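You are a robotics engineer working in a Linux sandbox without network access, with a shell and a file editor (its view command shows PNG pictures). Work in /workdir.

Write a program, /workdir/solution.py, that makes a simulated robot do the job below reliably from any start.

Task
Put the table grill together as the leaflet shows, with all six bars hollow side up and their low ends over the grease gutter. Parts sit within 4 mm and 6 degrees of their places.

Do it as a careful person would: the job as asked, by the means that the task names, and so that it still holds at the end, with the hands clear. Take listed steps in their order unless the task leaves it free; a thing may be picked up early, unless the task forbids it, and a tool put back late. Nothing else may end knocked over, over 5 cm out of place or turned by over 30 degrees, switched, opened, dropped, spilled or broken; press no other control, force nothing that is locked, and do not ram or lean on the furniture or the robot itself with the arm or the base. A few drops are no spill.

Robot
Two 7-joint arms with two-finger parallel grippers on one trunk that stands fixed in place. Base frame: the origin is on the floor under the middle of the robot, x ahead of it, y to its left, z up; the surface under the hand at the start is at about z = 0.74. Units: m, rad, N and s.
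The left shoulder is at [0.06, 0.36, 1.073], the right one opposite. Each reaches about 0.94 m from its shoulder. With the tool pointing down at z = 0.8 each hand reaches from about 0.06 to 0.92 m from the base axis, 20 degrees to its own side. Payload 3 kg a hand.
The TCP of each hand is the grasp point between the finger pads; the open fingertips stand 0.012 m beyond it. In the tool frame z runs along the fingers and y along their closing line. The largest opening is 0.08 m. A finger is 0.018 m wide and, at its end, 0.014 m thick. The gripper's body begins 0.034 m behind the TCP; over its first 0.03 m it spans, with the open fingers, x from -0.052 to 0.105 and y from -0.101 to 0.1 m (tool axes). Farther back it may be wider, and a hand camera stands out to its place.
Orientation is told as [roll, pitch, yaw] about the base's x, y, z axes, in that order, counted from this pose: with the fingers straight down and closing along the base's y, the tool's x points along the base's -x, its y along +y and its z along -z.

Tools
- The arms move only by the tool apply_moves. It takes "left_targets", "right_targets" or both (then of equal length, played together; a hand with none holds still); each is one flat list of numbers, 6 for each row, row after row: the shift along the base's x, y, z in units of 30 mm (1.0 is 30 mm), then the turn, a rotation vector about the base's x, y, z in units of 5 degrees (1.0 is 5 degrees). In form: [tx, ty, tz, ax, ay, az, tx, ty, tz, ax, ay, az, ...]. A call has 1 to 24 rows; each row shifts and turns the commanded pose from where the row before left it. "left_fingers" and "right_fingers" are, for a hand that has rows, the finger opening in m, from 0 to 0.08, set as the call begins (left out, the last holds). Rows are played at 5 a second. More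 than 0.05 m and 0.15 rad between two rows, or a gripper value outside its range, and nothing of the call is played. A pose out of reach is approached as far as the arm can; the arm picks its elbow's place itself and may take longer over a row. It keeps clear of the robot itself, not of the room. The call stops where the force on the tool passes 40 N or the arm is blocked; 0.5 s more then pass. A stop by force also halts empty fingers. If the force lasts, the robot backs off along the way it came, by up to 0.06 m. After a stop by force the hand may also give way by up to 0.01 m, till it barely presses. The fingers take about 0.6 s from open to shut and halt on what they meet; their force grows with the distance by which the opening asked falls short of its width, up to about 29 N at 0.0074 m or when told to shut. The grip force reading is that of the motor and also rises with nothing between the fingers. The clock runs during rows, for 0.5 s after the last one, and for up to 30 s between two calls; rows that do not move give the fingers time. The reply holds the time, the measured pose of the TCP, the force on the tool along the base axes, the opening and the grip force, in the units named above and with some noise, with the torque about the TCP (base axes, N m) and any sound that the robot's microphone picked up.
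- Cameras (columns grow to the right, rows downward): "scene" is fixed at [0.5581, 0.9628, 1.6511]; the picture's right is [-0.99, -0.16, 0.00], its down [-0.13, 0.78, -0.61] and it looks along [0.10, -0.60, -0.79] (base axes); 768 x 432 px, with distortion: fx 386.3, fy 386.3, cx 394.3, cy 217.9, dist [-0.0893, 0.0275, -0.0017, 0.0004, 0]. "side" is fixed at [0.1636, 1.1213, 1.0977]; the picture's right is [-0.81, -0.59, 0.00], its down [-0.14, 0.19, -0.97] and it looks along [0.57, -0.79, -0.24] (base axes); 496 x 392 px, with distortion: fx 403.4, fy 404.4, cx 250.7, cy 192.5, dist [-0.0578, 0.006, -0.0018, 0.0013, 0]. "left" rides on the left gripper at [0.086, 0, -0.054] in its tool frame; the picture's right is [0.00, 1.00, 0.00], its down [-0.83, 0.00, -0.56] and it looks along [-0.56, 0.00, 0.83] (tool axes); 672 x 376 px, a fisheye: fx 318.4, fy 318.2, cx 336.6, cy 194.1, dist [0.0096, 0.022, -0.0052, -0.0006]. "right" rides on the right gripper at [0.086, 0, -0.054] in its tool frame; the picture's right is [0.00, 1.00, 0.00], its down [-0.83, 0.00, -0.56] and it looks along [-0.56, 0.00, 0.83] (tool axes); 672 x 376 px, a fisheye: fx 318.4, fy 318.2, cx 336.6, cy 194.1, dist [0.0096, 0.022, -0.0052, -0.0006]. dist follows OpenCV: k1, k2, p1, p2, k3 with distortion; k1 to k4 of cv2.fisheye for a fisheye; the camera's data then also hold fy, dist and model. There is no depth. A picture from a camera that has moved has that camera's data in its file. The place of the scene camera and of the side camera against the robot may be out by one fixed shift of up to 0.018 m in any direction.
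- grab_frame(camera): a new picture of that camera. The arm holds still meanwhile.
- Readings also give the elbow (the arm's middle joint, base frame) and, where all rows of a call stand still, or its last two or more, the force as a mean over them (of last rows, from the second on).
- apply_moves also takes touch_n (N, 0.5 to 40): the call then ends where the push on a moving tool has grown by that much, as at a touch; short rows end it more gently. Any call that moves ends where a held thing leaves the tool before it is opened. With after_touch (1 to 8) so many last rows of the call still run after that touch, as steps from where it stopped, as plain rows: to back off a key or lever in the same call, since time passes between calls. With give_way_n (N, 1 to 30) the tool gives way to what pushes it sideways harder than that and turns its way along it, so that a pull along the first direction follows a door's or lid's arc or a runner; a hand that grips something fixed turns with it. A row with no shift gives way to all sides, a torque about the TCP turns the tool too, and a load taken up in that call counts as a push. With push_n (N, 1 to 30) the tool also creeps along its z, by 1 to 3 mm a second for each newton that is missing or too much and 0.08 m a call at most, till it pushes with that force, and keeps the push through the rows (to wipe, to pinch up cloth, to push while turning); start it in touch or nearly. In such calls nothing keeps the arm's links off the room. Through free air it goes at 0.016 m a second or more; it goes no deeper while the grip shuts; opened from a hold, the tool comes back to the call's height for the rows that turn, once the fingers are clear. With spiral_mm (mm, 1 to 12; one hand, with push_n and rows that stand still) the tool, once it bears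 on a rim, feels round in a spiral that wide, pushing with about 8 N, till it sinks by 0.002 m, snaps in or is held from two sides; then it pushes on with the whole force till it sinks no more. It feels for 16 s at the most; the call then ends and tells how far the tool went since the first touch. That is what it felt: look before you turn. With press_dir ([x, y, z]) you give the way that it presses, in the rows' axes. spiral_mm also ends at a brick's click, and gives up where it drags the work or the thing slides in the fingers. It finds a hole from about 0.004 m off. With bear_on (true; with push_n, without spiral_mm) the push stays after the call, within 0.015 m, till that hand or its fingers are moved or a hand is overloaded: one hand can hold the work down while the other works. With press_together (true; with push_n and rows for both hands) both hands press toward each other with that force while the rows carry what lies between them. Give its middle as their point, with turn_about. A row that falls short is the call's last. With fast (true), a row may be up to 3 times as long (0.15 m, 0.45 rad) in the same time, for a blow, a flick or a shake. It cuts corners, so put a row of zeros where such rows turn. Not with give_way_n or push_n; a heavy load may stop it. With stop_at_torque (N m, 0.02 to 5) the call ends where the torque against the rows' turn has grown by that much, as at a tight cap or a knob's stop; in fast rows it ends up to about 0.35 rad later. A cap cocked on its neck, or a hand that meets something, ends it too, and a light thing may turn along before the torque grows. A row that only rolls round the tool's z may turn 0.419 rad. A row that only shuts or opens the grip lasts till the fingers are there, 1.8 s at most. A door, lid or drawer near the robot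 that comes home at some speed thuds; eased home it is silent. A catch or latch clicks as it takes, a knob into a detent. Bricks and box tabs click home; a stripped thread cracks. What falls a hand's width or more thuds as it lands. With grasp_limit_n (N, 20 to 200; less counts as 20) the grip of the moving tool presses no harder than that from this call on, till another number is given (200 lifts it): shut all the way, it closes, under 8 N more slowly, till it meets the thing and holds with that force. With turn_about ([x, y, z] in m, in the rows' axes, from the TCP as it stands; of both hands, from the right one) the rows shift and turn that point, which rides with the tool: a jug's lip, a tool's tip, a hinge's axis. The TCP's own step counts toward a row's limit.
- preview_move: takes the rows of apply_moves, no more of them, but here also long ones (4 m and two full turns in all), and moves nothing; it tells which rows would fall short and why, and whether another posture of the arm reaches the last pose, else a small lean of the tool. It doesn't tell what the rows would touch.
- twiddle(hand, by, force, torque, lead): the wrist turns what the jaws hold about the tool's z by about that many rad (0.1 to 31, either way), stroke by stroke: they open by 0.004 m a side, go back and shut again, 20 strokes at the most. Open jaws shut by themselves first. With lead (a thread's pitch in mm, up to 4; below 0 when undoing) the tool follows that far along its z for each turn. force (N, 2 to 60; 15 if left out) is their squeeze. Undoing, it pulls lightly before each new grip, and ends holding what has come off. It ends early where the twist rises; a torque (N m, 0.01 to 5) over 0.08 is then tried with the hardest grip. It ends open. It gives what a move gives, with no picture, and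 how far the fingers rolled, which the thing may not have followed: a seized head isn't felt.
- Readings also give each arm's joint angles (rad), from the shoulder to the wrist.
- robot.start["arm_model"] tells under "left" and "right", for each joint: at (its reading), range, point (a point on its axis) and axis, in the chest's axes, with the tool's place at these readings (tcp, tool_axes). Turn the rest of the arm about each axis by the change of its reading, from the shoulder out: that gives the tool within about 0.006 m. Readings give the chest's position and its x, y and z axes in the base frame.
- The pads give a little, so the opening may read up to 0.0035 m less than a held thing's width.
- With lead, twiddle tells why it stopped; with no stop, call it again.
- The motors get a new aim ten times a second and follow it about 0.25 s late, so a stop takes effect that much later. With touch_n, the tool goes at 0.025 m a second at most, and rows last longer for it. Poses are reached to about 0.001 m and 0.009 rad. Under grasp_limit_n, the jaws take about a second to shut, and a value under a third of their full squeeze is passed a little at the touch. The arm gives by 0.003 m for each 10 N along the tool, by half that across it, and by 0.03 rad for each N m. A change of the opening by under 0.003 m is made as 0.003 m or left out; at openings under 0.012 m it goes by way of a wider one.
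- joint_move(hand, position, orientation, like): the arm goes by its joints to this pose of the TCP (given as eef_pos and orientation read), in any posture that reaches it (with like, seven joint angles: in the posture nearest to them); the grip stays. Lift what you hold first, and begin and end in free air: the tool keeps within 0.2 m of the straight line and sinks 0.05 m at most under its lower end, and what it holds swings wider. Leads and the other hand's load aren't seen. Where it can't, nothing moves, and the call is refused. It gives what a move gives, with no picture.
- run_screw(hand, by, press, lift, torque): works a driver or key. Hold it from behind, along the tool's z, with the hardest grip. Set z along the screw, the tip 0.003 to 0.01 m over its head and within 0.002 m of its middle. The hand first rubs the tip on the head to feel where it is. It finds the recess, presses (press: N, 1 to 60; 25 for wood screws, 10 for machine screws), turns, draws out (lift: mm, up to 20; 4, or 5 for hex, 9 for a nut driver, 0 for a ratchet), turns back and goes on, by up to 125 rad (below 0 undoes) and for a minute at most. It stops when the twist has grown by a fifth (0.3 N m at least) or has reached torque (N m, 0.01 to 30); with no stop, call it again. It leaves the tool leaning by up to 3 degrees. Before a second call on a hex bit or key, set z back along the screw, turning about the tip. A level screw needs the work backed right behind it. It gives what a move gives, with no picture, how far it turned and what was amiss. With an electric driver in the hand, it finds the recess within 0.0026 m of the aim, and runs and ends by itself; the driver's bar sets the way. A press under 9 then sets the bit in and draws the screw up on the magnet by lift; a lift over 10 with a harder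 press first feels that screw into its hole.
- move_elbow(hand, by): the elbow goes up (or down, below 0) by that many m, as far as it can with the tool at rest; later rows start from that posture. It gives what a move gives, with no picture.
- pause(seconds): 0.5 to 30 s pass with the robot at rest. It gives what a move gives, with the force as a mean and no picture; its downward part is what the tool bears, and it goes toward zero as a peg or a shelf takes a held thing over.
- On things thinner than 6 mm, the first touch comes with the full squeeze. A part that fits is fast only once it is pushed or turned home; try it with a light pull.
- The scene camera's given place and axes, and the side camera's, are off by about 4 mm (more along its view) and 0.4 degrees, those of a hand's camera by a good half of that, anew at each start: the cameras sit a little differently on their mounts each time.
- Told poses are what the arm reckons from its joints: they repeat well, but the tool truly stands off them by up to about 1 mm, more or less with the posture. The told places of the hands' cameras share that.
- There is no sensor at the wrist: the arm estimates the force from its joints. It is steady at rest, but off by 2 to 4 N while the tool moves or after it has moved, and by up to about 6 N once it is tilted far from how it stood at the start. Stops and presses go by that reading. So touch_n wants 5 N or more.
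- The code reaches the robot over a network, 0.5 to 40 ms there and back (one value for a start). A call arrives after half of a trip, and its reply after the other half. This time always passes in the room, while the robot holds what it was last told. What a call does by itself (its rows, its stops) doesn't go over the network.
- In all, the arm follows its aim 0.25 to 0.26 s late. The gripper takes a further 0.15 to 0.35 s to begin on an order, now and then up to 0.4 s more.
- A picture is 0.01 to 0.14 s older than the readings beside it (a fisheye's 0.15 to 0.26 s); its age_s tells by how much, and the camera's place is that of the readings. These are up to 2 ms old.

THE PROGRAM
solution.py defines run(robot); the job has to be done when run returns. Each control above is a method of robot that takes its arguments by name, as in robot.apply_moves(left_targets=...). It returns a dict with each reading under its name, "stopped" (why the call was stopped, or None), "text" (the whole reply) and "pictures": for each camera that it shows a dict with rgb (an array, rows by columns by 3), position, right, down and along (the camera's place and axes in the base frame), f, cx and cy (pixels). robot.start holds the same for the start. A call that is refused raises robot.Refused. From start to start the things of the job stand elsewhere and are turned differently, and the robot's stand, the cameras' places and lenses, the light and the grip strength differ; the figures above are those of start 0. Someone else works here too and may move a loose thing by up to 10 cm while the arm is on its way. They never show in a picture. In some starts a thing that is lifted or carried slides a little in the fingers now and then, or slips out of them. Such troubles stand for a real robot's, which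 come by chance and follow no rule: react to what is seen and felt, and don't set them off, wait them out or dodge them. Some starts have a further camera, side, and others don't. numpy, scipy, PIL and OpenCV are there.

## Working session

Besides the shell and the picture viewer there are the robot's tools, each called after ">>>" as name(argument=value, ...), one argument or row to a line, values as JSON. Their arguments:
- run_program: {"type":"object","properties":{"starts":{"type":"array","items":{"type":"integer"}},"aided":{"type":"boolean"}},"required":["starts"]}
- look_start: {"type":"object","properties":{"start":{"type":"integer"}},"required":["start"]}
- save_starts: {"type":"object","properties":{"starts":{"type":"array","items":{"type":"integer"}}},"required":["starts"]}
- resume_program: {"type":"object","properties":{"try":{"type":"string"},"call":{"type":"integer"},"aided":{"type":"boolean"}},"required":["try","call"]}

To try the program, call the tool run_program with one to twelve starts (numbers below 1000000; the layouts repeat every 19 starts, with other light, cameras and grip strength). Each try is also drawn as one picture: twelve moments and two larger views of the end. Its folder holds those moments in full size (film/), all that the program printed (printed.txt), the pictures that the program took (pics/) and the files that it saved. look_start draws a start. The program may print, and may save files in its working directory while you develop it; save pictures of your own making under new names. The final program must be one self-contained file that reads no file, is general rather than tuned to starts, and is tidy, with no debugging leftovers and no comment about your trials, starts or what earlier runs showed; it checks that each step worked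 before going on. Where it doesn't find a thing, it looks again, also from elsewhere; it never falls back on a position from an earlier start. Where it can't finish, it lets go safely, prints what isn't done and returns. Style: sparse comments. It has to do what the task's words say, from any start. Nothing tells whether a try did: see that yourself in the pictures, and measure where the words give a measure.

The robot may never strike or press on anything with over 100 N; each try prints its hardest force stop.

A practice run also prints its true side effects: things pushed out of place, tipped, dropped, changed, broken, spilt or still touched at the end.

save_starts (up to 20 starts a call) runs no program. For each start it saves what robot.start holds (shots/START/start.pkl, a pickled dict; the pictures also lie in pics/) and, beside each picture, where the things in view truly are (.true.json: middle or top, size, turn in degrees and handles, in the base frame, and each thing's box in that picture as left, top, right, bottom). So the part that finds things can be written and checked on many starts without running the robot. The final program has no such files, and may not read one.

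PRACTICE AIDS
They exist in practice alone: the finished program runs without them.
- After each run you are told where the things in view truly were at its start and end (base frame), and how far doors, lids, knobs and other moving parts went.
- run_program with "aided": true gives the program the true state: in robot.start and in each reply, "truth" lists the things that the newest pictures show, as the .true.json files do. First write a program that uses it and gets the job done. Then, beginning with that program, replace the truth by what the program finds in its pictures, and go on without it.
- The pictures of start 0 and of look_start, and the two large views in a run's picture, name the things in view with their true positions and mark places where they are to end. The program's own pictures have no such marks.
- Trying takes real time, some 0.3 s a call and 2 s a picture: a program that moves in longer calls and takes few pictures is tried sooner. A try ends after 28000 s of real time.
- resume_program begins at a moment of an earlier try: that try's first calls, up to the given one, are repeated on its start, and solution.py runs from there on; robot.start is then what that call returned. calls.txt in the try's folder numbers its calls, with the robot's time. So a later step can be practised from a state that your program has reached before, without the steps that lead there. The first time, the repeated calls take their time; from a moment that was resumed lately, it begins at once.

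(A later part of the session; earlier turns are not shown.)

```bash
cd /workdir && cat src/g_plan.py src/h_lookout.py
```

```text
def outline(x, y, z, centre=(0, 0)):
    return box_cloud(np.array([x, y, 0]) * MM, 0.012) + np.array([*centre, z]) * MM


FOOTPRINT = np.vstack([outline(124, 89, 5), outline(160, 51, 46), outline(115, 20, 48, (0, -105))])
FEET = outline(106, 70, 0)
GUTTER_ROOM = outline(128, 32, 5)
PINCHES = [shift(x * MM, y * MM, z * MM) @ turn(z=yaw * DEG) @ turn(x=lean * DEG) @ DOWNWARD for lean in (0, -14, 14)
           for x, y, z, yaw in [(0, -81, 57, 0), (-35, -81, 57, 0), (35, -81, 57, 0), (0, 81, 72, 0),
                                (-116, 0, 90, 90), (116, 0, 90, 90)]]


@functools.lru_cache(None)
def built_up(kind, without=None):
    """The brazier's relief with the parts up to this kind in their places."""
    return Relief([(BRAZIER, np.eye(4))] + [(k.shape, place) for k in KINDS[:KINDS.index(kind) + 1]
                                            for i, place in enumerate(k.places) if (k, i) != (kind, without)])


@functools.lru_cache(None)
def placings(kind, place):
    """Tool poses for a place, in the brazier's frame, and the cost of having to let go above it."""
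    tools = kind.places[place] @ HALF_TURNS[:, None] @ kind.grips
    rise = built_up(kind, place).overlap(tools, kind.hand)
    return tools, np.where(rise < kind.drop, np.clip(rise + 2 * MM, 0, None) * 100, np.inf)


def strain(arm, tools):
    """A cost that grows near the arm's limits and is infinite beyond them."""
    slack, twist = arm.slack(tools), arm.heading(tools)[1]
    cost = np.clip(1 - slack / 0.02, 0, 1) ** 2 + 0.2 * (twist / arm.TWIST) ** 2
    return np.where((slack > 0) & (twist < arm.TWIST), cost, np.inf)


class Planner:
    """Chooses arms and grips, and where the brazier has to stand for them."""

    BLOCKED = 100.0
    DRAG = 3.0
    CLEARING = 4.0
    OVERHUNG = 6.0

    def __init__(self, scene, arms):
        self.scene, self.arms = scene, arms
        self.gutter = next((part for part in scene.todo(GUTTER_KIND) if part.carrier is None), None)
        self.reliefs = {}

    def around(self, part):
        if part not in self.reliefs:
            later = KINDS[KINDS.index(part.kind):] + [None]
            self.reliefs[part] = self.scene.relief([t for t in self.scene.loose() if t is not part and t.kind in later])
        return self.reliefs[part]

    def pick_costs(self, kind, pose, around, brazier):
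        """Costs by arm, half turn and grip."""
        tools = pose @ HALF_TURNS[:, None] @ kind.grips
        costs = np.array([strain(arm, tools) for arm in self.arms])
        near = np.isfinite(costs).any(0)
        overlap = np.zeros(near.shape)
        overlap[near] = np.maximum(around.overlap(tools[near], kind.slim_hand),
                                   built_up(kind, 0).overlap(inv(brazier) @ tools[near], kind.slim_hand))
        overhung = built_up(kind, 0).overlap(inv(brazier) @ pose, kind.rim) > 0
        return np.where(overlap < -1 * MM, costs + self.OVERHUNG * overhung, np.inf)

    def way_out(self, part):
        """The shortest level shift that takes a part out from under whatever overhangs it."""
        around = self.scene.relief([thing for thing in self.scene.things if thing is not part])
        shifts = np.array([shift(far * np.cos(way), far * np.sin(way))
                           for far in np.arange(0, 0.08, 0.01) for way in np.arange(16) * np.pi / 8])
        return shifts[np.argmax(around.overlap(shifts @ part.pose, part.kind.rim) < 0.01)]

    def shunned(self, part, grips):
        """Costs by arm, half turn and grip for being like a grip that has failed on the part."""
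        costs = np.zeros((2, 2, len(grips)))
        for arm, failed in part.failed_grips:
            apart = (HALF_TURNS[:, None] @ grips - failed)[..., :3, :] * (1, 1, 1, 25)
            costs[self.arms.index(arm)] += 2 * np.exp(-(apart ** 2).sum((2, 3)))
        return costs

    def place_costs(self, kind, place, brazier):
        tools, costs = placings(kind, place)
        return np.array([strain(arm, brazier @ tools) + costs + kind.costs for arm in self.arms])

    def pairing(self, kind, brazier):
        """Pairs the parts of a kind with its free places: a list of (cost, part, place)."""
        parts, places = self.scene.todo(kind), self.scene.free_places(kind)
        picks = [self.pick_costs(kind, part.pose, self.around(part), brazier).min(1) for part in parts]
        puts = [self.place_costs(kind, place, brazier).min(1) for place in places]
        table = np.array([[min((a + b).min(), self.BLOCKED) for b in puts] for a in picks]).reshape(len(parts), len(places))
        return [(table[i, j], parts[i], places[j]) for i, j in zip(*linear_sum_assignment(table))]

    def drag(self, goal):
        """The best (cost, arm, grip) for sliding the brazier to the goal."""
        brazier = self.scene.brazier.pose
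        way = unit(inv(brazier)[:2, :2] @ (goal - brazier)[:2, 3])
        options = [(np.inf, None, None)]
        for arm, grip in itertools.product(self.arms, self.pinches):
            lever = abs(grip[0, 3] * way[1] - grip[1, 3] * way[0])
            cost = strain(arm, np.array([brazier, goal]) @ grip).max() + (lever / 0.07) ** 2 + 50 * (1 + grip[2, 2])
            options.append((cost, arm, grip))
        return min(options, key=lambda option: option[0])

    def pinches(self):
        scene = self.scene
        riders = scene.riders(scene.brazier)
        grips = PINCHES + [part.seat @ shift(x, 0, 0.032) @ DOWNWARD for part in riders
                           if part.kind is RAIL_KIND and part.place is not None for x in np.arange(-0.09, 0.1, 0.018)]
        grips = np.array([grip @ half for grip in grips for half in HALF_TURNS])
        relief = scene.relief(scene.loose() + [scene.brazier] + riders)
        return grips[relief.overlap(scene.brazier.pose @ grips, hand_cloud(0.016, slim=True)) < 0]

    def sweep(self, goal):
        start = self.scene.brazier.pose
        return np.linspace(start, goal, int(np.linalg.norm(goal - start) / 0.01) + 2)[1:]

    def judge(self, goal, in_the_way):
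        """The cost of the rest of the job with the brazier at the goal, and whether the gutter must be set aside."""
        total, clear = 0.0, False
        for rank, kind in enumerate(KINDS):
            costs = [cost for cost, _, _ in self.pairing(kind, goal)]
            if kind is GUTTER_KIND and self.gutter:
                if goal is not self.scene.brazier.pose:
                    overshot = shift(*0.012 * unit((self.gutter.pose - goal)[:2, 3])) @ goal
                    costs = [max(costs[0], self.pairing(kind, overshot)[0][0])]
                aside = min(self.place_costs(kind, 0, goal).min(), self.BLOCKED) + self.CLEARING
                clear = in_the_way or aside < costs[0]
                costs = [aside] if clear else costs
            total += sum(cost * (1 if cost < self.BLOCKED else 7 ** (3 - rank)) for cost in costs)
        return total, clear

    def stations(self):
        """Places for the brazier, the best first: (cost, pose, whether the gutter must be set aside)."""
        scene, here = self.scene, self.scene.brazier.pose
        fixed = scene.relief([thing for thing in scene.loose() if thing is not self.gutter])
        gutter = self.gutter and scene.relief([self.gutter])
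        cost, clear = self.judge(here, False)
        found = [(cost, here, clear)]
        for dx, dy in itertools.product(np.arange(-0.28, 0.09, 0.02), np.arange(-0.16, 0.17, 0.02)):
            goal, length = shift(dx, dy) @ here, np.hypot(dx, dy)
            if length < 0.03 or not 0.03 < scene.inside_edge(carry(goal, FEET)) < 0.2:
                continue
            if fixed.overlap(self.sweep(goal), FOOTPRINT).max() > 0:
                continue
            effort = self.DRAG + 5 * length + self.drag(goal)[0]
            if effort < cost:
                rest, clear = self.judge(goal, gutter and gutter.overlap(self.sweep(goal), FOOTPRINT).max() > 0)
                found.append((effort + rest, goal, clear))
        return sorted(found, key=lambda station: station[0])

    def transfer(self, part, pick_costs, place_costs):
        """The best (cost, arm, grip in the part's frame, half turn at the place)."""
        total = pick_costs[:, :, None] + place_costs[:, None]
        arm, before, after, grip = np.unravel_index(total.argmin(), total.shape)
        return total.min(), self.arms[arm], HALF_TURNS[before] @ part.kind.grips[grip], HALF_TURNS[before ^ after]

    def next_step(self):
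        """The next arm, part, grip and berth, or None if no part can be done from here."""
        scene, brazier = self.scene, self.scene.brazier.pose
        kind = scene.todo()[0].kind
        pairs = [pair for pair in self.pairing(kind, brazier) if pair[0] < self.BLOCKED]
        if not pairs:
            return None
        _, part, place = min(pairs, key=lambda pair: (scene.neighbours(pair[1]), pair[0]))
        picks = self.pick_costs(kind, part.pose, self.around(part), brazier) + self.shunned(part, kind.grips)
        _, arm, grip, half = self.transfer(part, picks, self.place_costs(kind, place, brazier))
        return arm, part, grip, Berth(kind.places[place] @ half, scene.brazier, place)

    def destination(self, arm, part, goal):
        """The goal for a held part if the arm reaches it, else another free place, if there is one."""
        scene, kind = self.scene, part.kind
        others = [Berth(kind.places[place] @ half, scene.brazier, place)
                  for place in scene.free_places(kind) for half in HALF_TURNS if kind is scene.todo()[0].kind]
        around = scene.relief([thing for thing in scene.things if thing is not part])
        for berth in [] if part.askew else [goal] + others:
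            tool = berth.pose @ inv(part.seat)
            if arm.reaches(tool, 5 * MM) and around.overlap(tool, kind.slim_hand) < kind.drop + 3 * MM:
                return berth
        return None

    def touch(self, bar):
        """An arm, and a tool pose in the bar's frame with the fingertips on its edges."""
        options = []
        for arm, x, tilt, half in itertools.product(self.arms, (-0.04, -0.02, 0, 0.02, 0.04), range(-30, 31, 10), HALF_TURNS):
            touch = half @ shift(x, 0, BAR_KIND.top) @ turn(y=tilt * DEG) @ DOWNWARD @ shift(np.sign(tilt) * 0.009, 0, -0.012)
            options.append((strain(arm, bar.pose @ touch) + (x / 0.04) ** 2 + (tilt / 15) ** 2, arm, touch))
        return min(options, key=lambda option: option[0])[1:]

    def regrip(self, tray, goal):
        """An arm, a shallow grip on a tray that is near its goal, and the tool's pose to come down at."""
        scene, kind = self.scene, tray.kind
        grips = shift(z=kind.top - 0.008 - carry(kind.grips, np.array([[0, 0, 0.012]]))[..., 2].min()) @ kind.grips
        both = HALF_TURNS[:, None] @ grips
        starts, ends = tray.pose @ both, goal @ both
        aside = ((ends - starts)[..., :3, 3] * starts[..., :3, 1]).sum(-1, keepdims=True)
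        starts[..., :3, 3] += np.clip(aside, -3 * MM, 3 * MM) * starts[..., :3, 1]
        around = scene.relief([thing for thing in scene.things if thing is not tray])
        overlap = np.maximum(around.overlap(starts, kind.hand), around.overlap(ends, kind.hand))
        costs = np.array([strain(arm, starts) for arm in self.arms]) + self.shunned(tray, grips)
        costs += kind.costs + 500 * np.clip(overlap + 4 * MM, 0, None)
        arm, half, grip = np.unravel_index(costs.argmin(), costs.shape)
        return self.arms[arm], both[half, grip], starts[half, grip]

    def set_aside(self, goal):
        """Arm, grip and a free spot for the gutter, from which it can be hung once the brazier is at the goal."""
        scene, gutter, here = self.scene, self.gutter, self.scene.brazier.pose
        others = [(thing.shape, thing.pose) for thing in scene.loose() if thing is not gutter]
        around = Relief(others, TABLE_Z)
        taken = Relief(others + [(BRAZIER, pose) for pose in (here, (here + goal) / 2, goal)], TABLE_Z)
        picks = self.pick_costs(GUTTER_KIND, gutter.pose, around, here)
        hangs = self.place_costs(GUTTER_KIND, 0, goal)
        span = [thing.pose[1, 3] for thing in scene.things]
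        options = [(np.inf, None)]
        for x, y, yaw in itertools.product(scene.front[0] + np.arange(0.045, 0.26, 0.03),
                                           np.arange(min(span), max(span), 0.03), (0, 45, 90, 135)):
            spot = shift(x, y, TABLE_Z) @ turn(z=yaw * DEG)
            if scene.inside_edge(carry(spot, GUTTER.points)) < 0.03 or taken.overlap(spot, GUTTER_ROOM) > 0:
                continue
            puts = self.pick_costs(GUTTER_KIND, spot, around, here) + GUTTER_KIND.costs
            cost, arm, grip, half = self.transfer(gutter, picks, puts)
            overshot = shift(*0.02 * unit((spot - goal)[:2, 3])) @ goal
            cost += self.transfer(gutter, self.pick_costs(GUTTER_KIND, spot, around, overshot), hangs)[0]
            options.append((cost + 2 * np.linalg.norm((spot - gutter.pose)[:2, 3]), (arm, grip, spot @ half)))
        return min(options, key=lambda option: option[0])[1]
class Lookout:
    """Keeps the scene in step with what the hands' cameras show."""

    def __init__(self, robot):
        self.arms = [Arm(robot, "left"), Arm(robot, "right")]
        self.scene = None

    def use(self, arm):
        for other in self.arms:
            if other is not arm and np.linalg.norm((other.pose - other.home)[:3, 3]) > 0.03:
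                other.travel(other.home)

    def scan(self, x, opening=None):
        """Pictures of the whole table, by arm."""
        views = {}
        for arm, stops in zip(self.arms, ((0.56, 0.27), (-0.26, 0.02))):
            self.use(arm)
            views[arm] = [arm.overlook(np.array([x, y, TABLE_Z]), shift(x, y) @ DOWNWARD, opening, 0.38) for y in stops]
        return views

    def survey(self):
        first = {arm: arm.look() for arm in self.arms}
        for x in (0.68, 0.75, 0.62):
            views = []
            for arm, own in self.scan(x, 0.08).items():
                calibrate([first[arm]] + own)
                views += own
            front, plan, found = table_front(views + list(first.values())), Plan(views), []
            for shape in (BRAZIER, BAR_SET, RAIL_SET, PAN, GUTTER):
                fit = search(plan, shape, [shift(z=TABLE_Z)], found, lambda points: on_table(front, points))
                if fit is None:
                    break
                found.append((shape, fit.pose))
            else:
                self.scene = Scene(front, *[pose for _, pose in found])
                return
        raise Stuck("not all of the grill's parts could be found")

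    def find(self, thing):
        """Looks for a thing round where it was last seen, then all over the table."""
        scene, last = self.scene, thing.pose[:3, 3]
        others = scene.blockers(thing, *scene.riders(thing))
        arm = min(self.arms, key=lambda arm: np.linalg.norm(arm.shoulder - last) - len(scene.riders(arm)))
        for wide in (False, True, True):
            if wide:
                plan = Plan(sum(self.scan(0.7).values(), []))
            else:
                self.use(arm)
                views = [arm.overlook(np.array([last[0], last[1] + y, TABLE_Z]), shift(*last) @ DOWNWARD, None, 0.36)
                         for y in (-0.06, 0.06)]
                plan = Plan(views, last[:2] - 0.18, last[:2] + 0.18)
            fit = search(plan, scene.whole(thing), [shift(z=TABLE_Z)], others, lambda points: on_table(scene.front, points))
            if fit:
                thing.put(fit.pose)
                thing.lost = False
                return
        raise Stuck(f"the {thing.name} could not be found")

    def locate(self, thing, views):
        """Updates the pose of something that stands on the table from the last view, and lines up the others."""
        scene, before = self.scene, thing.pose
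        doubt = spread(3, 3, 0.7, 0, 0, 1) if len(views) == 1 else spread(2, 2, 0.7, 0, 0, 0.5)
        fit = Fit(scene.whole(thing), shift(z=TABLE_Z - before[2, 3]) @ before, views[-1:], doubt,
                  scene.blockers(thing, *scene.riders(thing)))
        if fit.support < 0.58:
            thing.lost = True
            raise Trouble(f"the {thing.name} is no longer where it was")
        thing.put(fit.pose)
        for view in views[:-1]:
            view.tool = fit.pose @ inv(before) @ view.tool

    def watch(self, view):
        """Makes sure that the things which a picture shows well have not been moved."""
        scene = self.scene
        for thing in scene.things:
            if thing.carrier is None and thing.shape.edges.size + len(scene.riders(thing)):
                shape = scene.whole(thing)
                if view.sees(carry(thing.pose, shape.points)).mean() > 0.6:
                    self.locate(thing, [view])

    def measure(self, part, views, doubt):
        """Updates the seat of a part on its carrier. Tells whether it was seen there."""
        fit = Fit(part.shape, part.pose, views, doubt, self.scene.blockers(part))
        if fit.support > 0.55:
            part.put(fit.pose, part.carrier)
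        return fit.support > 0.55

    def check_hold(self, arm, part):
        if arm.opening < 1.2 * MM:
            part.put(part.pose)
            part.lost = True
            raise Trouble(f"the {part.name} has left the fingers")

    def look_holding(self, arm, part):
        """Takes a picture, and updates how the part lies in the fingers."""
        self.check_hold(arm, part)
        view = arm.look()
        steady, slid = (Fit(part.shape, part.pose, [view], doubt, self.scene.blockers(), reach, inv(part.seat))
                        for doubt, reach in ((spread(1.5, 0.3, 0.7, 1, 0.7, 0.3), 8), (spread(6, 0.4, 4, 3, 6, 0.3), 32)))
        fit = slid if slid.merit > steady.merit + 0.2 else steady
        if steady.count > 15:
            if fit.support < 0.5:
                part.askew = True
                raise Trouble(f"the {part.name} lies askew in the fingers")
            part.put(fit.pose, arm)
        view.load = [(part.shape, part.pose)]
        return view

    def inspect(self, arm, parts):
        """Measures how parts sit in their places, from two sides where one of them seems not to."""
        views, centre = [], np.mean([part.pose[:3, 3] for part in parts], axis=0)
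        for yaw in (0, -40 * DEG * np.sign(wrap(arm.heading(arm.pose)[0] + arm.side))):
            views.append(arm.overlook(centre, turn(z=yaw) @ arm.pose))
            self.locate(self.scene.brazier, views)
            unseen = [part for part in parts if not self.measure(part, views, part.kind.play)]
            parts = [part for part in parts if part in unseen or not part.sits(1.5, 2)]
            if not parts:
                return
        for part in unseen:
            part.place, part.lost = None, True
```

```bash
cd /workdir && cat src/i_job.py; cat exp/common.py exp/trace.py; cat dev/build.sh dev/ed.py
```

```text
class Job(Lookout):
    PATIENCE = 15

    def __init__(self, robot):
        super().__init__(robot)
        self.robot = robot
        self.arranged, self.drags, self.done = False, 0, False
        self.origin = self.goal = self.grip = None

    def grasp(self, arm, part, grip, tool):
        if arm.feel_to(tool):
            arm.fingers(0.0)
            if abs(arm.opening - part.kind.width) < 1.5 * MM:
                return
            arm.fingers(part.kind.gap)
        part.failed_grips.append((arm, grip))
        raise Trouble(f"the fingers did not get hold of the {part.name}")

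    def pick(self, arm, part, grip, goal):
        kind, base = part.kind, part.carrier or part
        self.use(arm)
        hover = shift(z=kind.top - carry(grip, [0, 0, 0.012])[2] + 0.014)
        views = [arm.overlook(part.pose[:3, 3], part.pose @ grip, kind.gap)]
        self.locate(base, views)
        arm.travel(hover @ part.pose @ grip)
        views.append(arm.look())
        self.locate(base, views)
        if base is not part and not self.measure(part, views, spread(2, 0.7, 1, 1, 0.3, 0.3)):
            part.lost = True
            raise Trouble(f"the {part.name} is no longer where it was")
        arm.slide(shift(z=-5 * MM) @ hover @ part.pose @ grip)
        self.grasp(arm, part, grip, part.pose @ grip)
        out = Planner(self.scene, self.arms).way_out(part) @ arm.aim
        self.origin, self.goal, self.grip = Berth(part.seat, part.carrier), goal, grip
        part.carrier, part.seat = arm, inv(grip)
        arm.follow([shift(z=3 * MM) @ arm.aim, shift(z=3 * MM) @ out, shift(z=0.04) @ out], 0.005)

    def clearance(self, part, pose):
        """How far over a pose the held part must be let go, for the hand to stay off the other things."""
        around = self.scene.relief([thing for thing in self.scene.things if thing is not part])
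        overlap = around.overlap(pose @ inv(part.seat), part.kind.hand)
        return np.clip(overlap + 2 * MM, 0.3 * MM, part.kind.drop + 2 * MM)

    def place(self, arm, part, berth):
        def tool(height):
            return shift(z=height) @ berth.pose @ inv(part.seat)

        def look():
            views.append(self.look_holding(arm, part))
            if berth.carrier:
                self.locate(berth.carrier, views)
            elif len(views) == 1:
                self.watch(views[0])

        views, hover = [], part.kind.hover
        high = max(arm.CLEAR_Z + 0.02 - tool(0)[2, 3], hover + 0.02)
        arm.travel(tool(high))
        look()
        arm.slide(tool(high - 0.01))
        for attempt in range(5):
            if not arm.feel_to(tool(hover)):
                raise Trouble(f"the {part.name} met something")
            look()
            aside = from_vector(np.roll([1, 0, 0, 0, 0, 0], 1) * (0, 0, 1, -1, 0)[attempt] * MM)
            height = self.clearance(part, berth.pose)
            arm.slide(tool(hover - 5 * MM) @ aside)
            arm.feel_to(tool(height) @ aside)
            look()
            if close(shift(z=-height) @ part.pose, berth.pose, 3, 3):
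                self.let_go(arm, part, berth)
                return
            arm.slide(shift(z=hover - height) @ arm.aim, step=0.005)
        raise Trouble(f"the {part.name} did not go home")

    def let_go(self, arm, part, berth):
        arm.fingers(part.kind.gap)
        part.seat, part.carrier, part.place = berth.seat, berth.carrier, berth.place
        arm.slide(shift(z=0.03) @ arm.aim, step=0.005)

    def put_back(self, part):
        """Lowers a part to where it came from, which also levels it in the fingers."""
        arm, tool = part.carrier, self.origin.pose @ self.grip
        arm.travel(shift(z=0.02) @ arm.aim)
        arm.travel(shift(z=0.16) @ tool)
        arm.feel_to(tool)
        self.let_go(arm, part, self.origin)
        part.lost, part.askew = True, False

    def deliver(self, part):
        arm, scene = part.carrier, self.scene
        self.check_hold(arm, part)
        self.use(arm)
        berth = Planner(scene, self.arms).destination(arm, part, self.goal)
        if berth is None:
            part.failed_grips.append((arm, self.grip))
            return self.put_back(part)
        self.place(arm, part, berth)
        if part.place is not None:
            self.inspect(arm, [other for other in scene.riders(scene.brazier)
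                               if other.kind is part.kind and other.place is not None])

    def adjust(self, tray):
        """Takes a placed tray by its rim again and shifts it by what it is off."""
        brazier, kind = self.scene.brazier, tray.kind
        seat = facing(kind.places[tray.place], tray.seat)
        arm, grip, start = Planner(self.scene, self.arms).regrip(tray, brazier.pose @ seat)
        start = inv(brazier.pose) @ start
        self.use(arm)
        views = [arm.overlook(brazier.pose[:3, 3] + 0.06 * UP, brazier.pose @ start, kind.gap)]
        self.locate(brazier, views)
        arm.travel(shift(z=0.03) @ brazier.pose @ start)
        self.locate(brazier, views + [arm.look()])
        arm.slide(shift(z=0.02) @ brazier.pose @ start)
        self.grasp(arm, tray, grip, brazier.pose @ start)
        goal = brazier.pose @ seat @ grip
        arm.follow([shift(z=2 * MM) @ arm.aim, shift(z=2 * MM) @ goal, goal], 0.002)
        self.let_go(arm, tray, Berth(seat, brazier, tray.place))
        self.inspect(arm, [tray])

    def nudge(self, part):
        """Slides a bar along its notches by the friction of the fingertips on its edges."""
        brazier = self.scene.brazier
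        arm, touch = Planner(self.scene, self.arms).touch(part)
        self.use(arm)
        arm.travel(shift(z=0.02) @ part.pose @ touch, 0.012)
        self.locate(brazier, [arm.look()])
        arm.slide(shift(z=0.008) @ part.pose @ touch)
        arm.slide(shift(z=TABLE_Z - brazier.pose[2, 3] - 3 * MM) @ part.pose @ touch, step=0.002)
        way = (inv(part.seat) @ part.kind.places[part.place])[0, 3]
        arm.slide(shift(*part.pose[:3, 0] * (way + np.sign(way) * 1.5 * MM)) @ arm.aim, step=0.002)
        arm.slide(shift(z=0.02) @ arm.aim, step=0.005)
        part.seat = part.seat @ shift(way)
        self.inspect(arm, [part])

    def drag(self, arm, grip, goal):
        brazier = self.scene.brazier
        self.use(arm)
        views = [arm.overlook(carry(brazier.pose, [0, 0, 0.06]), brazier.pose @ grip, 0.016, 0.3)]
        self.watch(views[0])
        arm.travel(shift(z=0.035) @ brazier.pose @ grip)
        self.locate(brazier, views + [arm.look()])
        if not arm.feel_to(brazier.pose @ grip):
            raise Trouble("the fingers did not get round the brazier's wall")
        arm.fingers(0.0)
        if 2 * MM < arm.opening < 8 * MM:
            self.drags += 1
            arm.slide(shift(*(goal - brazier.pose)[:2, 3]) @ arm.aim, step=0.008)
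            brazier.put(shift(*(arm.pose - brazier.pose @ grip)[:2, 3]) @ brazier.pose)
        arm.fingers(0.016)
        arm.slide(shift(z=0.03) @ arm.aim, step=0.005)
        self.locate(brazier, [arm.overlook(carry(brazier.pose, [0, 0, 0.06]), arm.pose)])

    def arrange(self):
        """Takes one step towards a layout in which the arms reach every part and place."""
        planner = Planner(self.scene, self.arms)
        for _, goal, clear in planner.stations():
            aside = clear and planner.set_aside(goal)
            if aside:
                arm, grip, spot = aside
                return self.pick(arm, planner.gutter, grip, Berth(spot))
            if not clear and goal is self.scene.brazier.pose:
                break
            if not clear and self.drags < 5:
                return self.drag(*planner.drag(goal)[1:], goal)
        self.arranged = True

    def step(self):
        scene = self.scene
        lost = [thing for thing in scene.things if thing.lost]
        held, astray = scene.held(), scene.astray()
        if lost:
            self.arranged = False
            self.find(lost[0])
        elif held:
            self.deliver(held[0])
        elif astray:
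            astray[0].corrections += 1
            (self.nudge if astray[0].kind is BAR_KIND else self.adjust)(astray[0])
        elif not scene.todo():
            arm = min(self.arms, key=lambda arm: np.linalg.norm((arm.pose - scene.brazier.pose)[:3, 3]))
            self.use(arm)
            self.inspect(arm, [part for part in scene.parts if part.kind in (GUTTER_KIND, BAR_KIND)])
            self.done = not scene.todo() and not scene.astray()
        elif not self.arranged:
            self.arrange()
        else:
            move = Planner(scene, self.arms).next_step()
            if move is None:
                self.arranged = False
                raise Trouble(f"no arm can take a {scene.todo()[0].name} to its place")
            self.pick(*move)

    def work(self):
        self.survey()
        troubles = 0
        for _ in range(120):
            try:
                self.step()
            except Trouble as trouble:
                print(f"Trying again: {trouble}.")
                troubles += 1
            if self.done:
                return
            if troubles > self.PATIENCE:
                break
        raise Stuck("too many steps went wrong")

    def finish(self):
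        """Sets down what is still held and takes the hands away."""
        for _ in range(3):
            with contextlib.suppress(Trouble, self.robot.Refused):
                for part in self.scene.held() if self.scene else []:
                    self.check_hold(part.carrier, part)
                    self.put_back(part)
                return self.use(None)

    def undone(self):
        if self.scene is None:
            return ["no part is in place"]
        return [f"a {part.name} is {'not in' if part.place is None else 'off'} its place"
                for part in self.scene.parts if not part.sits(4, 6)]


def run(robot):
    job = Job(robot)
    try:
        job.work()
    except (Stuck, Trouble, robot.Refused) as reason:
        print(f"Stopping: {reason}.")
    job.finish()
    print(f"Not done: {', '.join(job.undone())}." if job.undone() else "The grill is put together.")
np.set_printoptions(suppress=True,precision=1,linewidth=200)
def tpose(c,yaw,z=0.74): return shift(c[0],c[1],z)@turn(z=yaw*DEG)
def things(robot,cams=('scene',)):
    T=[]
    for c in cams: T+=robot.grab_frame(camera=c).get('truth',[])
    return T
def truelayout(T0):
    T=[]
    for t in T0:
        if not any(o['name']==t['name'] and o['centre']==t['centre'] for o in T): T.append(t)
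    g=lambda n:[t for t in T if t['name']==n];L={}
    t=g('table brazier')[0];L['brazier']=tpose(t['centre'],t['yaw'])@shift(y=0.018)
    t=g('coal pan')[0];L['pan']=tpose(t['centre'],t['yaw'])
    t=g('grease gutter')[0];L['gutter']=tpose(t['centre'],t['yaw'])
    r=g('notched rail');L['rails']=tpose(np.mean([t['centre'] for t in r],0),r[0]['yaw'])
    r=g('grill bar');L['bars']=tpose(np.mean([t['centre'] for t in r],0),r[0]['yaw']+90)
    return L
def fmt(T):
    v=to_vector(T);return '%s %s'%((v[:3]/MM).round(1),(v[3:]/DEG).round(1))
def grip(x,y,z,tilt): return shift(x*MM,y*MM,z*MM)@turn(y=tilt*DEG)@DOWNWARD
import json,pickle
LOG=[]
_look=Arm.look
def look(self):
    v=_look(self);LOG.append(dict(arm=self.name,tool=self.pose.tolist(),opening=self.opening,mount=self.mount.tolist()));json.dump(LOG,open('log.json','w'));return v
Arm.look=look
import time,traceback
T0=time.time()
_Fit=Fit.__init__
NAMES={id(BRAZIER):'brazier',id(PAN):'pan',id(GUTTER):'gutter',id(RAIL):'rail',id(BAR):'bar',id(BAR_SET):'barset',id(RAIL_SET):'railset'}
OUT=open('trace.txt','w')
JOB=[]
NCALL=[0]
def say(*a): print(*a,file=OUT,flush=True)
_whole=Scene.whole
def whole(self,thing):
    s=_whole(self,thing);s.label=NAMES.get(id(thing.shape),thing.name)+'+';return s
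Scene.whole=whole
def finit(self,shape,guess,views,doubt,*a,**k):
    _Fit(self,shape,guess,views,doubt,*a,**k)
    name=getattr(shape,'label',None) or NAMES.get(id(shape),'set')
    say('     fit',name,'v',[getattr(v,'n',-1) for v in views],'d',fmt(inv(guess)@self.pose),'sup %.2f n %d'%(self.support,self.count),'err',(self.error/np.r_[[MM]*3,[DEG]*3]).round(1))
    FITS.append(dict(shape=name.rstrip('+'),views=[getattr(v,'n',-1) for v in views],pose=self.pose.tolist(),support=float(self.support)));json.dump(FITS,open('fits.json','w'))
FITS=[]
Fit.__init__=finit
_look2=Arm.look
def look2(self):
    v=_look2(self);v.n=len(LOG)-1
    if TRUTH:
        LOG[-1]['truth']=[[t['name'],t['centre'],t['yaw'],t.get('tilt'),t.get('foot_top_z')] for t in TRUTH[0]]
        for p in (JOB[0].scene.riders(self) if JOB and JOB[0].scene else []):
            c=[t for t in TRUTH[0] if p.name.split()[-1] in t['name']]
            mid=carry(p.pose,[0,0,p.kind.top/2])
            if c: t=min(c,key=lambda t:np.linalg.norm(t['centre']-mid));c=np.array(t['centre']);say('   truth held',v.n,p.name,(carry(inv(self.pose),c)/MM).round(1),'off',(((c-mid)@p.pose[:3,:3])/MM).round(1),'tilt',t['tilt'],'h',round((t['foot_top_z'][1]-t['foot_top_z'][0])/MM))
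    return v
TRUTH=[]
Arm.look=look2
_play=Arm.play
def play(self,poses,opening=None,touch=None):
    ok=_play(self,poses,opening,touch)
    e=inv(poses[-1])@self.pose
    if not ok or opening is not None or touch or np.linalg.norm(e[:3,3])>0.0015: say('       play',NCALL[0],self.name,'ok' if ok else 'STOP',touch,'miss',fmt(e),'F',self.force,'w %.1f'%(self.opening/MM))
    return ok
Arm.play=play
def show(x):
    if isinstance(x,Berth): return 'berth(%s %s %s)'%(x.carrier and x.carrier.name,x.place,fmt(x.seat))
    if isinstance(x,list): return str([show(y) for y in x])
    return x.name if hasattr(x,'name') else fmt(x) if isinstance(x,np.ndarray) and x.shape==(4,4) else str(x)[:30]
def snapshot():
    j=JOB[0]
    if j.scene is None: return
    S=j.scene;idx={id(t):i for i,t in enumerate(S.things)};idx.update({id(a):a.name for a in j.arms})
    SNAPS.append(dict(call=NCALL[0],view=len(LOG),front=list(S.front),mounts=[a.mount.tolist() for a in j.arms],things=[dict(seat=t.seat.tolist(),pose=t.pose.tolist(),carrier=idx.get(id(t.carrier)),place=t.place,lost=bool(t.lost)) for t in S.things]))
    for k in ('goal','origin'):
        b=getattr(j,k,None);SNAPS[-1][k]=b and [b.seat.tolist(),idx.get(id(b.carrier)),b.place and int(b.place)]
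    r=j.arms[0].robot.start;SNAPS[-1]['extra']=json.loads(json.dumps({k:r[k] for k in ('arm_model','chest position')},default=lambda a:a.tolist()))
    json.dump(SNAPS,open('snaps.json','w'))
SNAPS=[]
def traced(name):
    f=getattr(Job,name)
    def g(self,*a,**k):
        if not JOB: JOB.append(self)
        say(name,' '.join(show(x) for x in a),'call %d t %.0f cpu %.0f'%(NCALL[0],time.time()-T0,time.process_time()));snapshot()
        try: return f(self,*a,**k)
        except (Trouble,Stuck) as e:
            if not hasattr(e,'said'): e.said=1;say('!!',type(e).__name__,e)
            raise
        finally:
            if name=='inspect':
                for p in a[1]:
                    if p.place is not None: say('  => error',p.name,p.place,fmt(min((inv(p.kind.places[p.place])@p.seat@h for h in HALF_TURNS),key=lambda T:-T[0,0])))
    setattr(Job,name,g)
for n in ('survey','find','pick','place','let_go','inspect','drag','arrange','finish','nudge','adjust','hand_over','put_back'):
    if hasattr(Job,n): traced(n)
class Spy:
    def __init__(s,r): s.r=r;s.start=r.start;s.Refused=r.Refused
    def __getattr__(s,n):
        f=getattr(s.r,n)
        def g(**k):
            NCALL[0]+=1;r=f(**k)
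            if 'truth' in r and n=='grab_frame': TRUTH[:]=[r['truth']]
            if r.get('stopped'): say('       stopped',NCALL[0],str(r['stopped'])[:200])
            for l in r.get('text','').split('\n'):
                if any(w in l.lower() for w in ('sound','thud','click','hear','short')): say('       text',NCALL[0],l[:200])
            return r
        return g
_run=run
def run(robot):
    try: _run(Spy(robot))
    except Exception: say(traceback.format_exc());print(traceback.format_exc()[-300:])
    print('real %.0f cpu %.0f'%(time.time()-T0,time.process_time()))
#!/bin/bash
# usage: build.sh [extra files...]
cd /workdir
python3 - "$@" <<'P'
import sys,glob
parts=[open(f).read().strip('\n') for f in sorted(glob.glob('/workdir/src/[a-z]_*.py'))+sys.argv[1:]]
open('/workdir/solution.py','w').write('\n\n\n'.join(parts)+'\n')
P
python3 -m py_compile solution.py; rm -rf __pycache__; wc -l solution.py
def sub(f,a,b,n=1):
    f='/workdir/'+(f if '/' in f else 'src/'+[x for x in __import__('os').listdir('/workdir/src') if x.startswith(f+'_')][0])
    s=open(f).read();assert s.count(a)>=1,(f,a);open(f,'w').write(s.replace(a,b) if n==0 else s.replace(a,b,n))
def between(f,a,b,new):
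    f='/workdir/'+(f if '/' in f else 'src/'+[x for x in __import__('os').listdir('/workdir/src') if x.startswith(f+'_')][0])
    s=open(f).read();i=s.index(a);j=s.index(b,i) if b else len(s);open(f,'w').write(s[:i]+new+s[j:])
```

```bash
cd /workdir && cat dev/lib.py dev/t31.py dev/show.py dev/mkresume.py exp/x9.py dev/grade.py; ls; ls runs 2>/dev/null | tail -40; nproc
```

```text
import sys,json,glob,re,pickle,os,time
src=''.join(open(f).read() for f in sorted(glob.glob('/workdir/src/[a-z]_*.py')))
exec(compile(src,'all_src','exec'),globals())
from mont import mont,gam
NOM=None
def nominal(p,tool):
    return inv(tool)@from_vector(np.r_[p['position'],Rotation.from_matrix(np.array([p['right'],p['down'],p['along']]).T).as_rotvec()])
def loadview(f,mount,opening,tool):
    f=f[:-4] if f.endswith('.png') else f
    p=json.load(open(f+'.json'));p['rgb']=cv2.imread(f+'.png')[...,::-1].copy()
    v=View(p,tool,opening,nominal(p,tool) if mount is None else mount);v.name=os.path.basename(f)
    return v
def overlay(v,items,scale=2,g=0.6,r=2.5,blockers=()):
    im=gam(np.clip(v.image[...,::-1],0,255).astype(np.uint8),g);im=cv2.resize(im,None,fx=scale,fy=scale,interpolation=cv2.INTER_CUBIC)
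    for sh,T in items:
        e=Edges(v,sh,T,3,blockers);d,q=e.nearest(r)
        for p,dd,qq,o in zip(e.pixels,d,q,e.outline):
            c=(0,255,0) if qq>0.2 and abs(dd)<0.7 else (0,255,255) if qq>0.2 else (0,0,255)
            cv2.circle(im,tuple(int(round(a*16)) for a in (p+0.5)*scale-0.5),16,c,-1,cv2.LINE_AA,4)
    return im
def tpose(c,yaw,z=0.74): return shift(c[0],c[1],z)@turn(z=yaw*DEG)
def toolpose(pos,ori):
    T=shift(*pos);T[:3,:3]=Rotation.from_euler('xyz',ori).as_matrix()@DOWNWARD[:3,:3];return T
def startviews(s):
    st=pickle.load(open(f'/workdir/shots/{s}/start.pkl','rb'));V=[]
    for h in ('left','right'):
        V.append(View(st['pictures'][h],toolpose(st[h+'_eef_pos'],st[h+'_orientation']),st[h+'_gripper_width'],nominal(st['pictures'][h],toolpose(st[h+'_eef_pos'],st[h+'_orientation']))))
    return V
def truth(s):
    out=[]
    for f in glob.glob(f'/workdir/shots/{s}/pics/*.true.json'):
        for t in json.load(open(f))['things']:
            if not any(o['name']==t['name'] and o['centre']==t['centre'] for o in out): out.append(t)
    return out
def layout(s):
    T=truth(s);g=lambda n:[t for t in T if t['name']==n];L={}
    t=g('table brazier')[0];L['brazier']=tpose(t['centre'],t['yaw'])@shift(y=0.018)
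    t=g('coal pan')[0];L['pan']=tpose(t['centre'],t['yaw'])
    t=g('grease gutter')[0];L['gutter']=tpose(t['centre'],t['yaw'])
    r=g('notched rail');L['rails']=tpose(np.mean([t['centre'] for t in r],0),r[0]['yaw'])
    r=g('grill bar');L['bars']=tpose(np.mean([t['centre'] for t in r],0),r[0]['yaw']+90)
    return L
def perr(A,B,sym=True):
    d=to_vector(inv(B)@A);y=wrap(yaw_of(A)-yaw_of(B))
    if sym: y=wrap(2*y)/2
    return np.r_[(A[:3,3]-B[:3,3])/MM,y/DEG]
class FakeRobot:
    def __init__(s,n): s.start=pickle.load(open(f'/workdir/shots/{n}/start.pkl','rb'))
EDGE={4:.57,5:.57,9:.57,10:.57,7:.62}
def truescene(s):
    L=layout(s);return Scene((EDGE.get(s,.52),0),L['brazier'],L['bars'],L['rails'],L['pan'],L['gutter'])
def runviews(d,recal=False):
    d=glob.glob('/workdir/runs/'+d+'*')[0];log=json.load(open(d+'/log.json'))
    F=[f for f in sorted(glob.glob(d+'/pics/*.png')) if re.search(r'_(left|right)\.png',f) and not os.path.basename(f).startswith('000')]
    last={l['arm']:np.array(l['mount']) for l in log}
    if recal or last['left'].shape!=(4,4):
        if recal or not os.path.exists(d+'/mounts.pkl'):
            for a in last:
                I=[i for i in range(6) if log[i]['arm']==a];m=loadview(F[I[0]],None,0.08,np.array(log[I[0]]['tool'])).mount
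                calibrate([loadview(F[i],m,log[i]['opening'],np.array(log[i]['tool'])) for i in I]);last[a]=m
            pickle.dump(last,open(d+'/mounts.pkl','wb'))
        last=pickle.load(open(d+'/mounts.pkl','rb'))
    class L(dict):
        def __missing__(s,i):
            l=log[i];v=loadview(F[i],last[l['arm']],l['opening'],np.array(l['tool']));v.n=i;s[i]=v;return v
    V=L();V.files=F;V.log=log;V.dir=d;V.mounts=last
    V.fits=json.load(open(d+'/fits.json')) if os.path.exists(d+'/fits.json') else []
    V.snaps=json.load(open(d+'/snaps.json')) if os.path.exists(d+'/snaps.json') else []
    return V
def runs(*pre): return [os.path.basename(d) for p in pre for d in sorted(glob.glob('/workdir/runs/'+p+'*'))]
def viewscene(V,i):
    """The scene as the program knew it at the last snapshot before view i."""
    s=[x for x in V.snaps if x['view']<=i]
    if not s: return None
    s=s[-1];I=np.eye(4);S=Scene(tuple(s['front']),I,I,I,I,I)
    arm=Arm.__new__(Arm);arm.pose=V[i].tool;arm.name=V.log[i]['arm']
    for t,d in zip(S.things,s['things']):
        c=d['carrier'];t.seat=np.array(d['seat']);t.place=d['place'];t.lost=d['lost']
        t.carrier=None if c is None else arm if isinstance(c,str) else S.things[c]
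    return S
def truecentre(V,i,thing):
    """The true centre (and yaw) nearest to the thing in view i, or None."""
    key=thing.name.split()[-1];mid=middle(thing,thing.pose)
    c=[t for t in V.log[i].get('truth',[]) if key in t[0] and 'block' not in t[0]]
    return min(c,key=lambda t:np.linalg.norm(t[1]-mid))[1:3] if c else None
def middle(thing,pose): return carry(pose,[0,0,thing.kind.top/2] if thing.kind else [0,-0.018,0.049])
SH=dict(brazier=BRAZIER,pan=PAN,gutter=GUTTER,rail=RAIL,bar=BAR)
def snapscene(V,call,arms):
    s=[x for x in json.load(open(V.dir+'/snaps.json')) if x['call']<=call][-1]
    I=np.eye(4);S=Scene(tuple(s['front']),I,I,I,I,I)
    for t,d in zip(S.things,s['things']):
        c=d['carrier'];t.seat=np.array(d['seat']);t.place=d['place'];t.lost=d['lost']
        t.carrier=None if c is None else {a.name:a for a in arms}[c] if isinstance(c,str) else S.things[c]
    return S
def fakearms(n=0):
    R=FakeRobot(n);return [Arm(R,'left'),Arm(R,'right')]
def fmt(T):
    v=to_vector(T);return '%s %s'%((v[:3]/MM).round(1),(v[3:]/DEG).round(1))
np.set_printoptions(suppress=True,precision=3,linewidth=200)
from lib import *
# survey: merit of the true and the best false candidate, single best view
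def bestview(views,shape,pose):
    pts=carry(pose,shape.points[::5])
    return max(views,key=lambda v:v.sees(pts).mean()-np.linalg.norm(v.eye-pose[:3,3]))
for d in runs(*sys.argv[1:]):
    V=runviews(d);views=[V[i] for i in range(2,6)];front=table_front(views+[V[0],V[1]]);plan=Plan(views);found=[];out=[]
    TT=[t for i in range(6) for t in V.log[i].get('truth',[])]
    for shape,key in((BRAZIER,'brazier'),(BAR_SET,'notched block'),(RAIL_SET,'slotted'),(PAN,'pan'),(GUTTER,'gutter')):
        taken=Relief(found,TABLE_Z) if found else None
        def allowed(pose): return on_table(front,carry(pose,shape.points)) and not (taken and np.mean(taken.depths(pose,shape.points)>0.01)>0.15)
        F=[Fit(shape,g,[bestview(views,shape,g)],spread(4,4,0.7,0,0,1.5),found) for g in plan.candidates(shape,shift(z=TABLE_Z),5,2*np.pi,allowed)]
        c=np.array([t[1] for t in TT if key in t[0]][-1]);mid=[0,-0.018,0] if key=='brazier' else [0,0,0]
        E=[np.linalg.norm((carry(f.pose,mid)-c)[:2])/MM for f in F]
        g=[(f.merit,e,f.support) for f,e in zip(F,E) if e<7];b=[(f.merit,e) for f,e in zip(F,E) if e>=7]
        g=max(g,default=(0,0,0));b=max(b,default=(0,0))
        out.append('%.2f/%.2f e%.0f|%.2f%s'%(g[0],g[2],g[1],b[0],'!!' if b[0]>g[0]-0.1 else ''))
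        found.append((shape,max(F,key=lambda f:f.merit).pose))
    print(d[-3:],'  '.join(out),flush=True)
from lib import *
V=runviews(sys.argv[1]);ims=[];lab=[]
for a in sys.argv[2:]:
    i=int(a.rstrip('o'))
    items=[(SH[f['shape']],np.array(f['pose'])) for f in V.fits if f['views'][-1]==i and f['shape'] in SH] if a.endswith('o') else []
    ims.append(overlay(V[i],items,1.4,0.6));lab.append(a)
mont(ims,2,'m1.png',1,lab)
import sys,json,glob,pickle
d=glob.glob('/workdir/runs/'+sys.argv[1]+'*')[0];call=int(sys.argv[2])
s=[x for x in json.load(open(d+'/snaps.json')) if x['call']<=call][-1]
n=int(d.split('start')[-1].split('_')[0])
st=pickle.load(open(f'/workdir/shots/{n%19}/start.pkl','rb'))
import numpy as np
def plain(x):
    if isinstance(x,dict): return {k:plain(v) for k,v in x.items()}
    if isinstance(x,(list,tuple,np.ndarray)): return [plain(v) for v in x]
    return x.item() if hasattr(x,'item') else x
s['extra']=s.get('extra') or {k:plain(st[k]) for k in ('arm_model','chest position')}
open('/workdir/exp/state.py','w').write('STATE='+repr(s)+'''
def restore(self):
    if not JOB: JOB.append(self)
    I=np.eye(4);S=self.scene=Scene(tuple(STATE['front']),I,I,I,I,I)
    for a,m in zip(self.arms,STATE['mounts']): a.mount[:]=m
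    for t,d in zip(S.things,STATE['things']):
        c=d['carrier'];t.seat=np.array(d['seat']);t.place=d['place'];t.lost=d['lost']
        t.carrier=None if c is None else {a.name:a for a in self.arms}[c] if isinstance(c,str) else S.things[c]
    for k in ('goal','origin'):
        b=STATE.get(k)
        if b: setattr(self,k,Berth(np.array(b[0]),None if b[1] is None else S.things[b[1]],b[2]))
    self.arranged=True
    if 'after_restore' in globals(): after_restore(self)
Job.survey=restore
_spy=Spy.__init__
def spy(s,r):
    _spy(s,r);s.start=dict(STATE['extra'],**r.start);NCALL[0]=%d
Spy.__init__=spy
'''%call)
print('snapshot at call',s['call'])
def run(robot):
    A=Arm.__new__(Arm);A.robot=robot;A.name='left';A.side=1;A.shoulder=np.array([0.06,0.36,1.073]);A.read(robot.start);A.aim=A.pose
    t0=robot.start['clock']
    def show(tag,r):
        A.read(r);g=robot.grab_frame(camera='left');T=[t for t in g['truth'] if 'pan' in t['name']]
        t=min(T,key=lambda t:np.linalg.norm(t['centre']-A.pose[:3,3]))
        print(tag,'t%.1f'%(r['clock']-t0),'z%.0f'%((A.pose[2,3]-.74)/MM),t['centre'],(carry(inv(A.pose),t['centre'])/MM).round(0),'tilt',t['tilt'],'w%.1f'%(A.opening/MM),'g%.0f'%r['left_gripper_force'],A.force,str(r['stopped'])[:20])
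    show('0',robot.pause(seconds=0.5))
    for i in range(12):
        show(i,robot.apply_moves(left_targets=[0,0,0.4,0,0,0]))
        if A.opening<1*MM: break
"""grade.py RUN : errors of the parts in the brazier's frame, from the truth logged in aided runs"""
import sys,glob,json,re,numpy as np
for d in sorted(glob.glob('runs/%s*'%sys.argv[1])):
    L=[l for l in json.load(open(d+'/log.json')) if 'truth' in l]
    tr=open(d+'/trace.txt').read()
    note=' | '.join(l[3:] for l in tr.split('\n') if l.startswith('!!'))
    extra=' '.join('%s%d'%(k,len(re.findall('^'+k,tr,re.M))) for k in ('drag','nudge','adjust','find') if re.search('^'+k,tr,re.M))
    if not L: print(d[5:],extra,note);continue
    T=L[-1]['truth'];g=lambda n:[t for t in T if n in t[0] and 'block' not in t[0]]
    if not g('brazier') or len(g('bar'))<6 or not g('pan') or not g('gutter'): print(d[5:],'incomplete',extra,note);continue
    b=g('brazier')[0];a=np.radians(b[2])
    bars=np.array([t[1] for t in g('bar')])[:,:2];u=np.linalg.svd(bars-bars.mean(0))[2][0];a2=np.arctan2(u[1],u[0])
    R=np.array([[np.cos(a),np.sin(a)],[-np.sin(a),np.cos(a)]])
    loc=lambda t:np.r_[R@(np.array(t[1][:2])-b[1][:2])*1000-[0,18],t[1][2]*1000]
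    f=lambda v:'(%s)'%','.join('%.0f'%x for x in v)
    E={'pan':[loc(g('pan')[0])-[0,0,778]],'gut':[loc(g('gutter')[0])-[0,-99.5,808]],'rail':[loc(t)-([0,60,831] if loc(t)[1]>0 else [0,-60,823]) for t in g('rail')]}
    E['bar']=[v-[x,-12,846] for v,x in zip(sorted((loc(t) for t in g('bar')),key=lambda v:v[0]),np.linspace(-90,90,6))]
    worst=max(np.linalg.norm(e) for v in E.values() for e in v)
    print(d[5:],'worst %.1f'%worst,'pan',f(E['pan'][0]),'gut',f(E['gut'][0]),'rail',*map(f,E['rail']),'bar y',f([e[1] for e in E['bar']]),extra,note)
dev
exp
pics
runs
shots
solution.py
src
start0
015_start6
016_start6
017_start6
018_start6
019_start6
020_start100
020_start101
020_start102
020_start103
020_start104
020_start105
022_start106
023_start107
023_start108
023_start109
023_start110
023_start111
023_start112
023_start113
023_start114
023_start115
023_start116
023_start117
024_start108
025_start108
026_start110
027_start126
027_start127
028_start118
028_start119
028_start120
028_start121
028_start122
028_start123
028_start124
028_start125
028_start128
028_start129
028_start130
028_start131
2
```

View /workdir/start0/pics/000_scene.png

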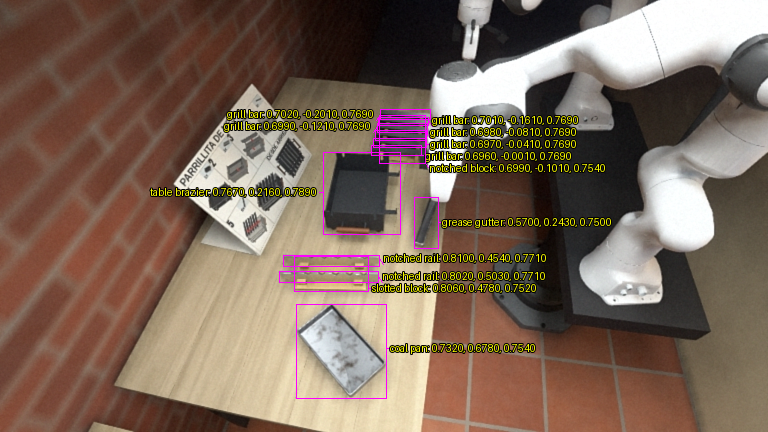

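```bash
cd /workdir/dev && export OMP_NUM_THREADS=1 && python3 show.py 028_start118 2 3 4 5 && cat mont.py
```

```text
import cv2,numpy as np,sys
def mont(files,cols,out,scale=1.0,labels=None):
    ims=[cv2.imread(f) if isinstance(f,str) else f for f in files]
    ims=[cv2.resize(i,None,fx=scale,fy=scale,interpolation=cv2.INTER_AREA if scale<1 else cv2.INTER_CUBIC) for i in ims]
    h=max(i.shape[0] for i in ims);w=max(i.shape[1] for i in ims)
    rows=(len(ims)+cols-1)//cols
    M=np.zeros((rows*h,cols*w,3),np.uint8)
    for k,i in enumerate(ims):
        r,c=divmod(k,cols);M[r*h:r*h+i.shape[0],c*w:c*w+i.shape[1]]=i
        if labels: cv2.putText(M,str(labels[k]),(c*w+5,r*h+20),0,0.6,(0,255,255),2)
    cv2.imwrite(out,M)
def gam(f,g=0.55):
    i=cv2.imread(f) if isinstance(f,str) else f
    return (255*(i/255.)**g).astype(np.uint8)
```

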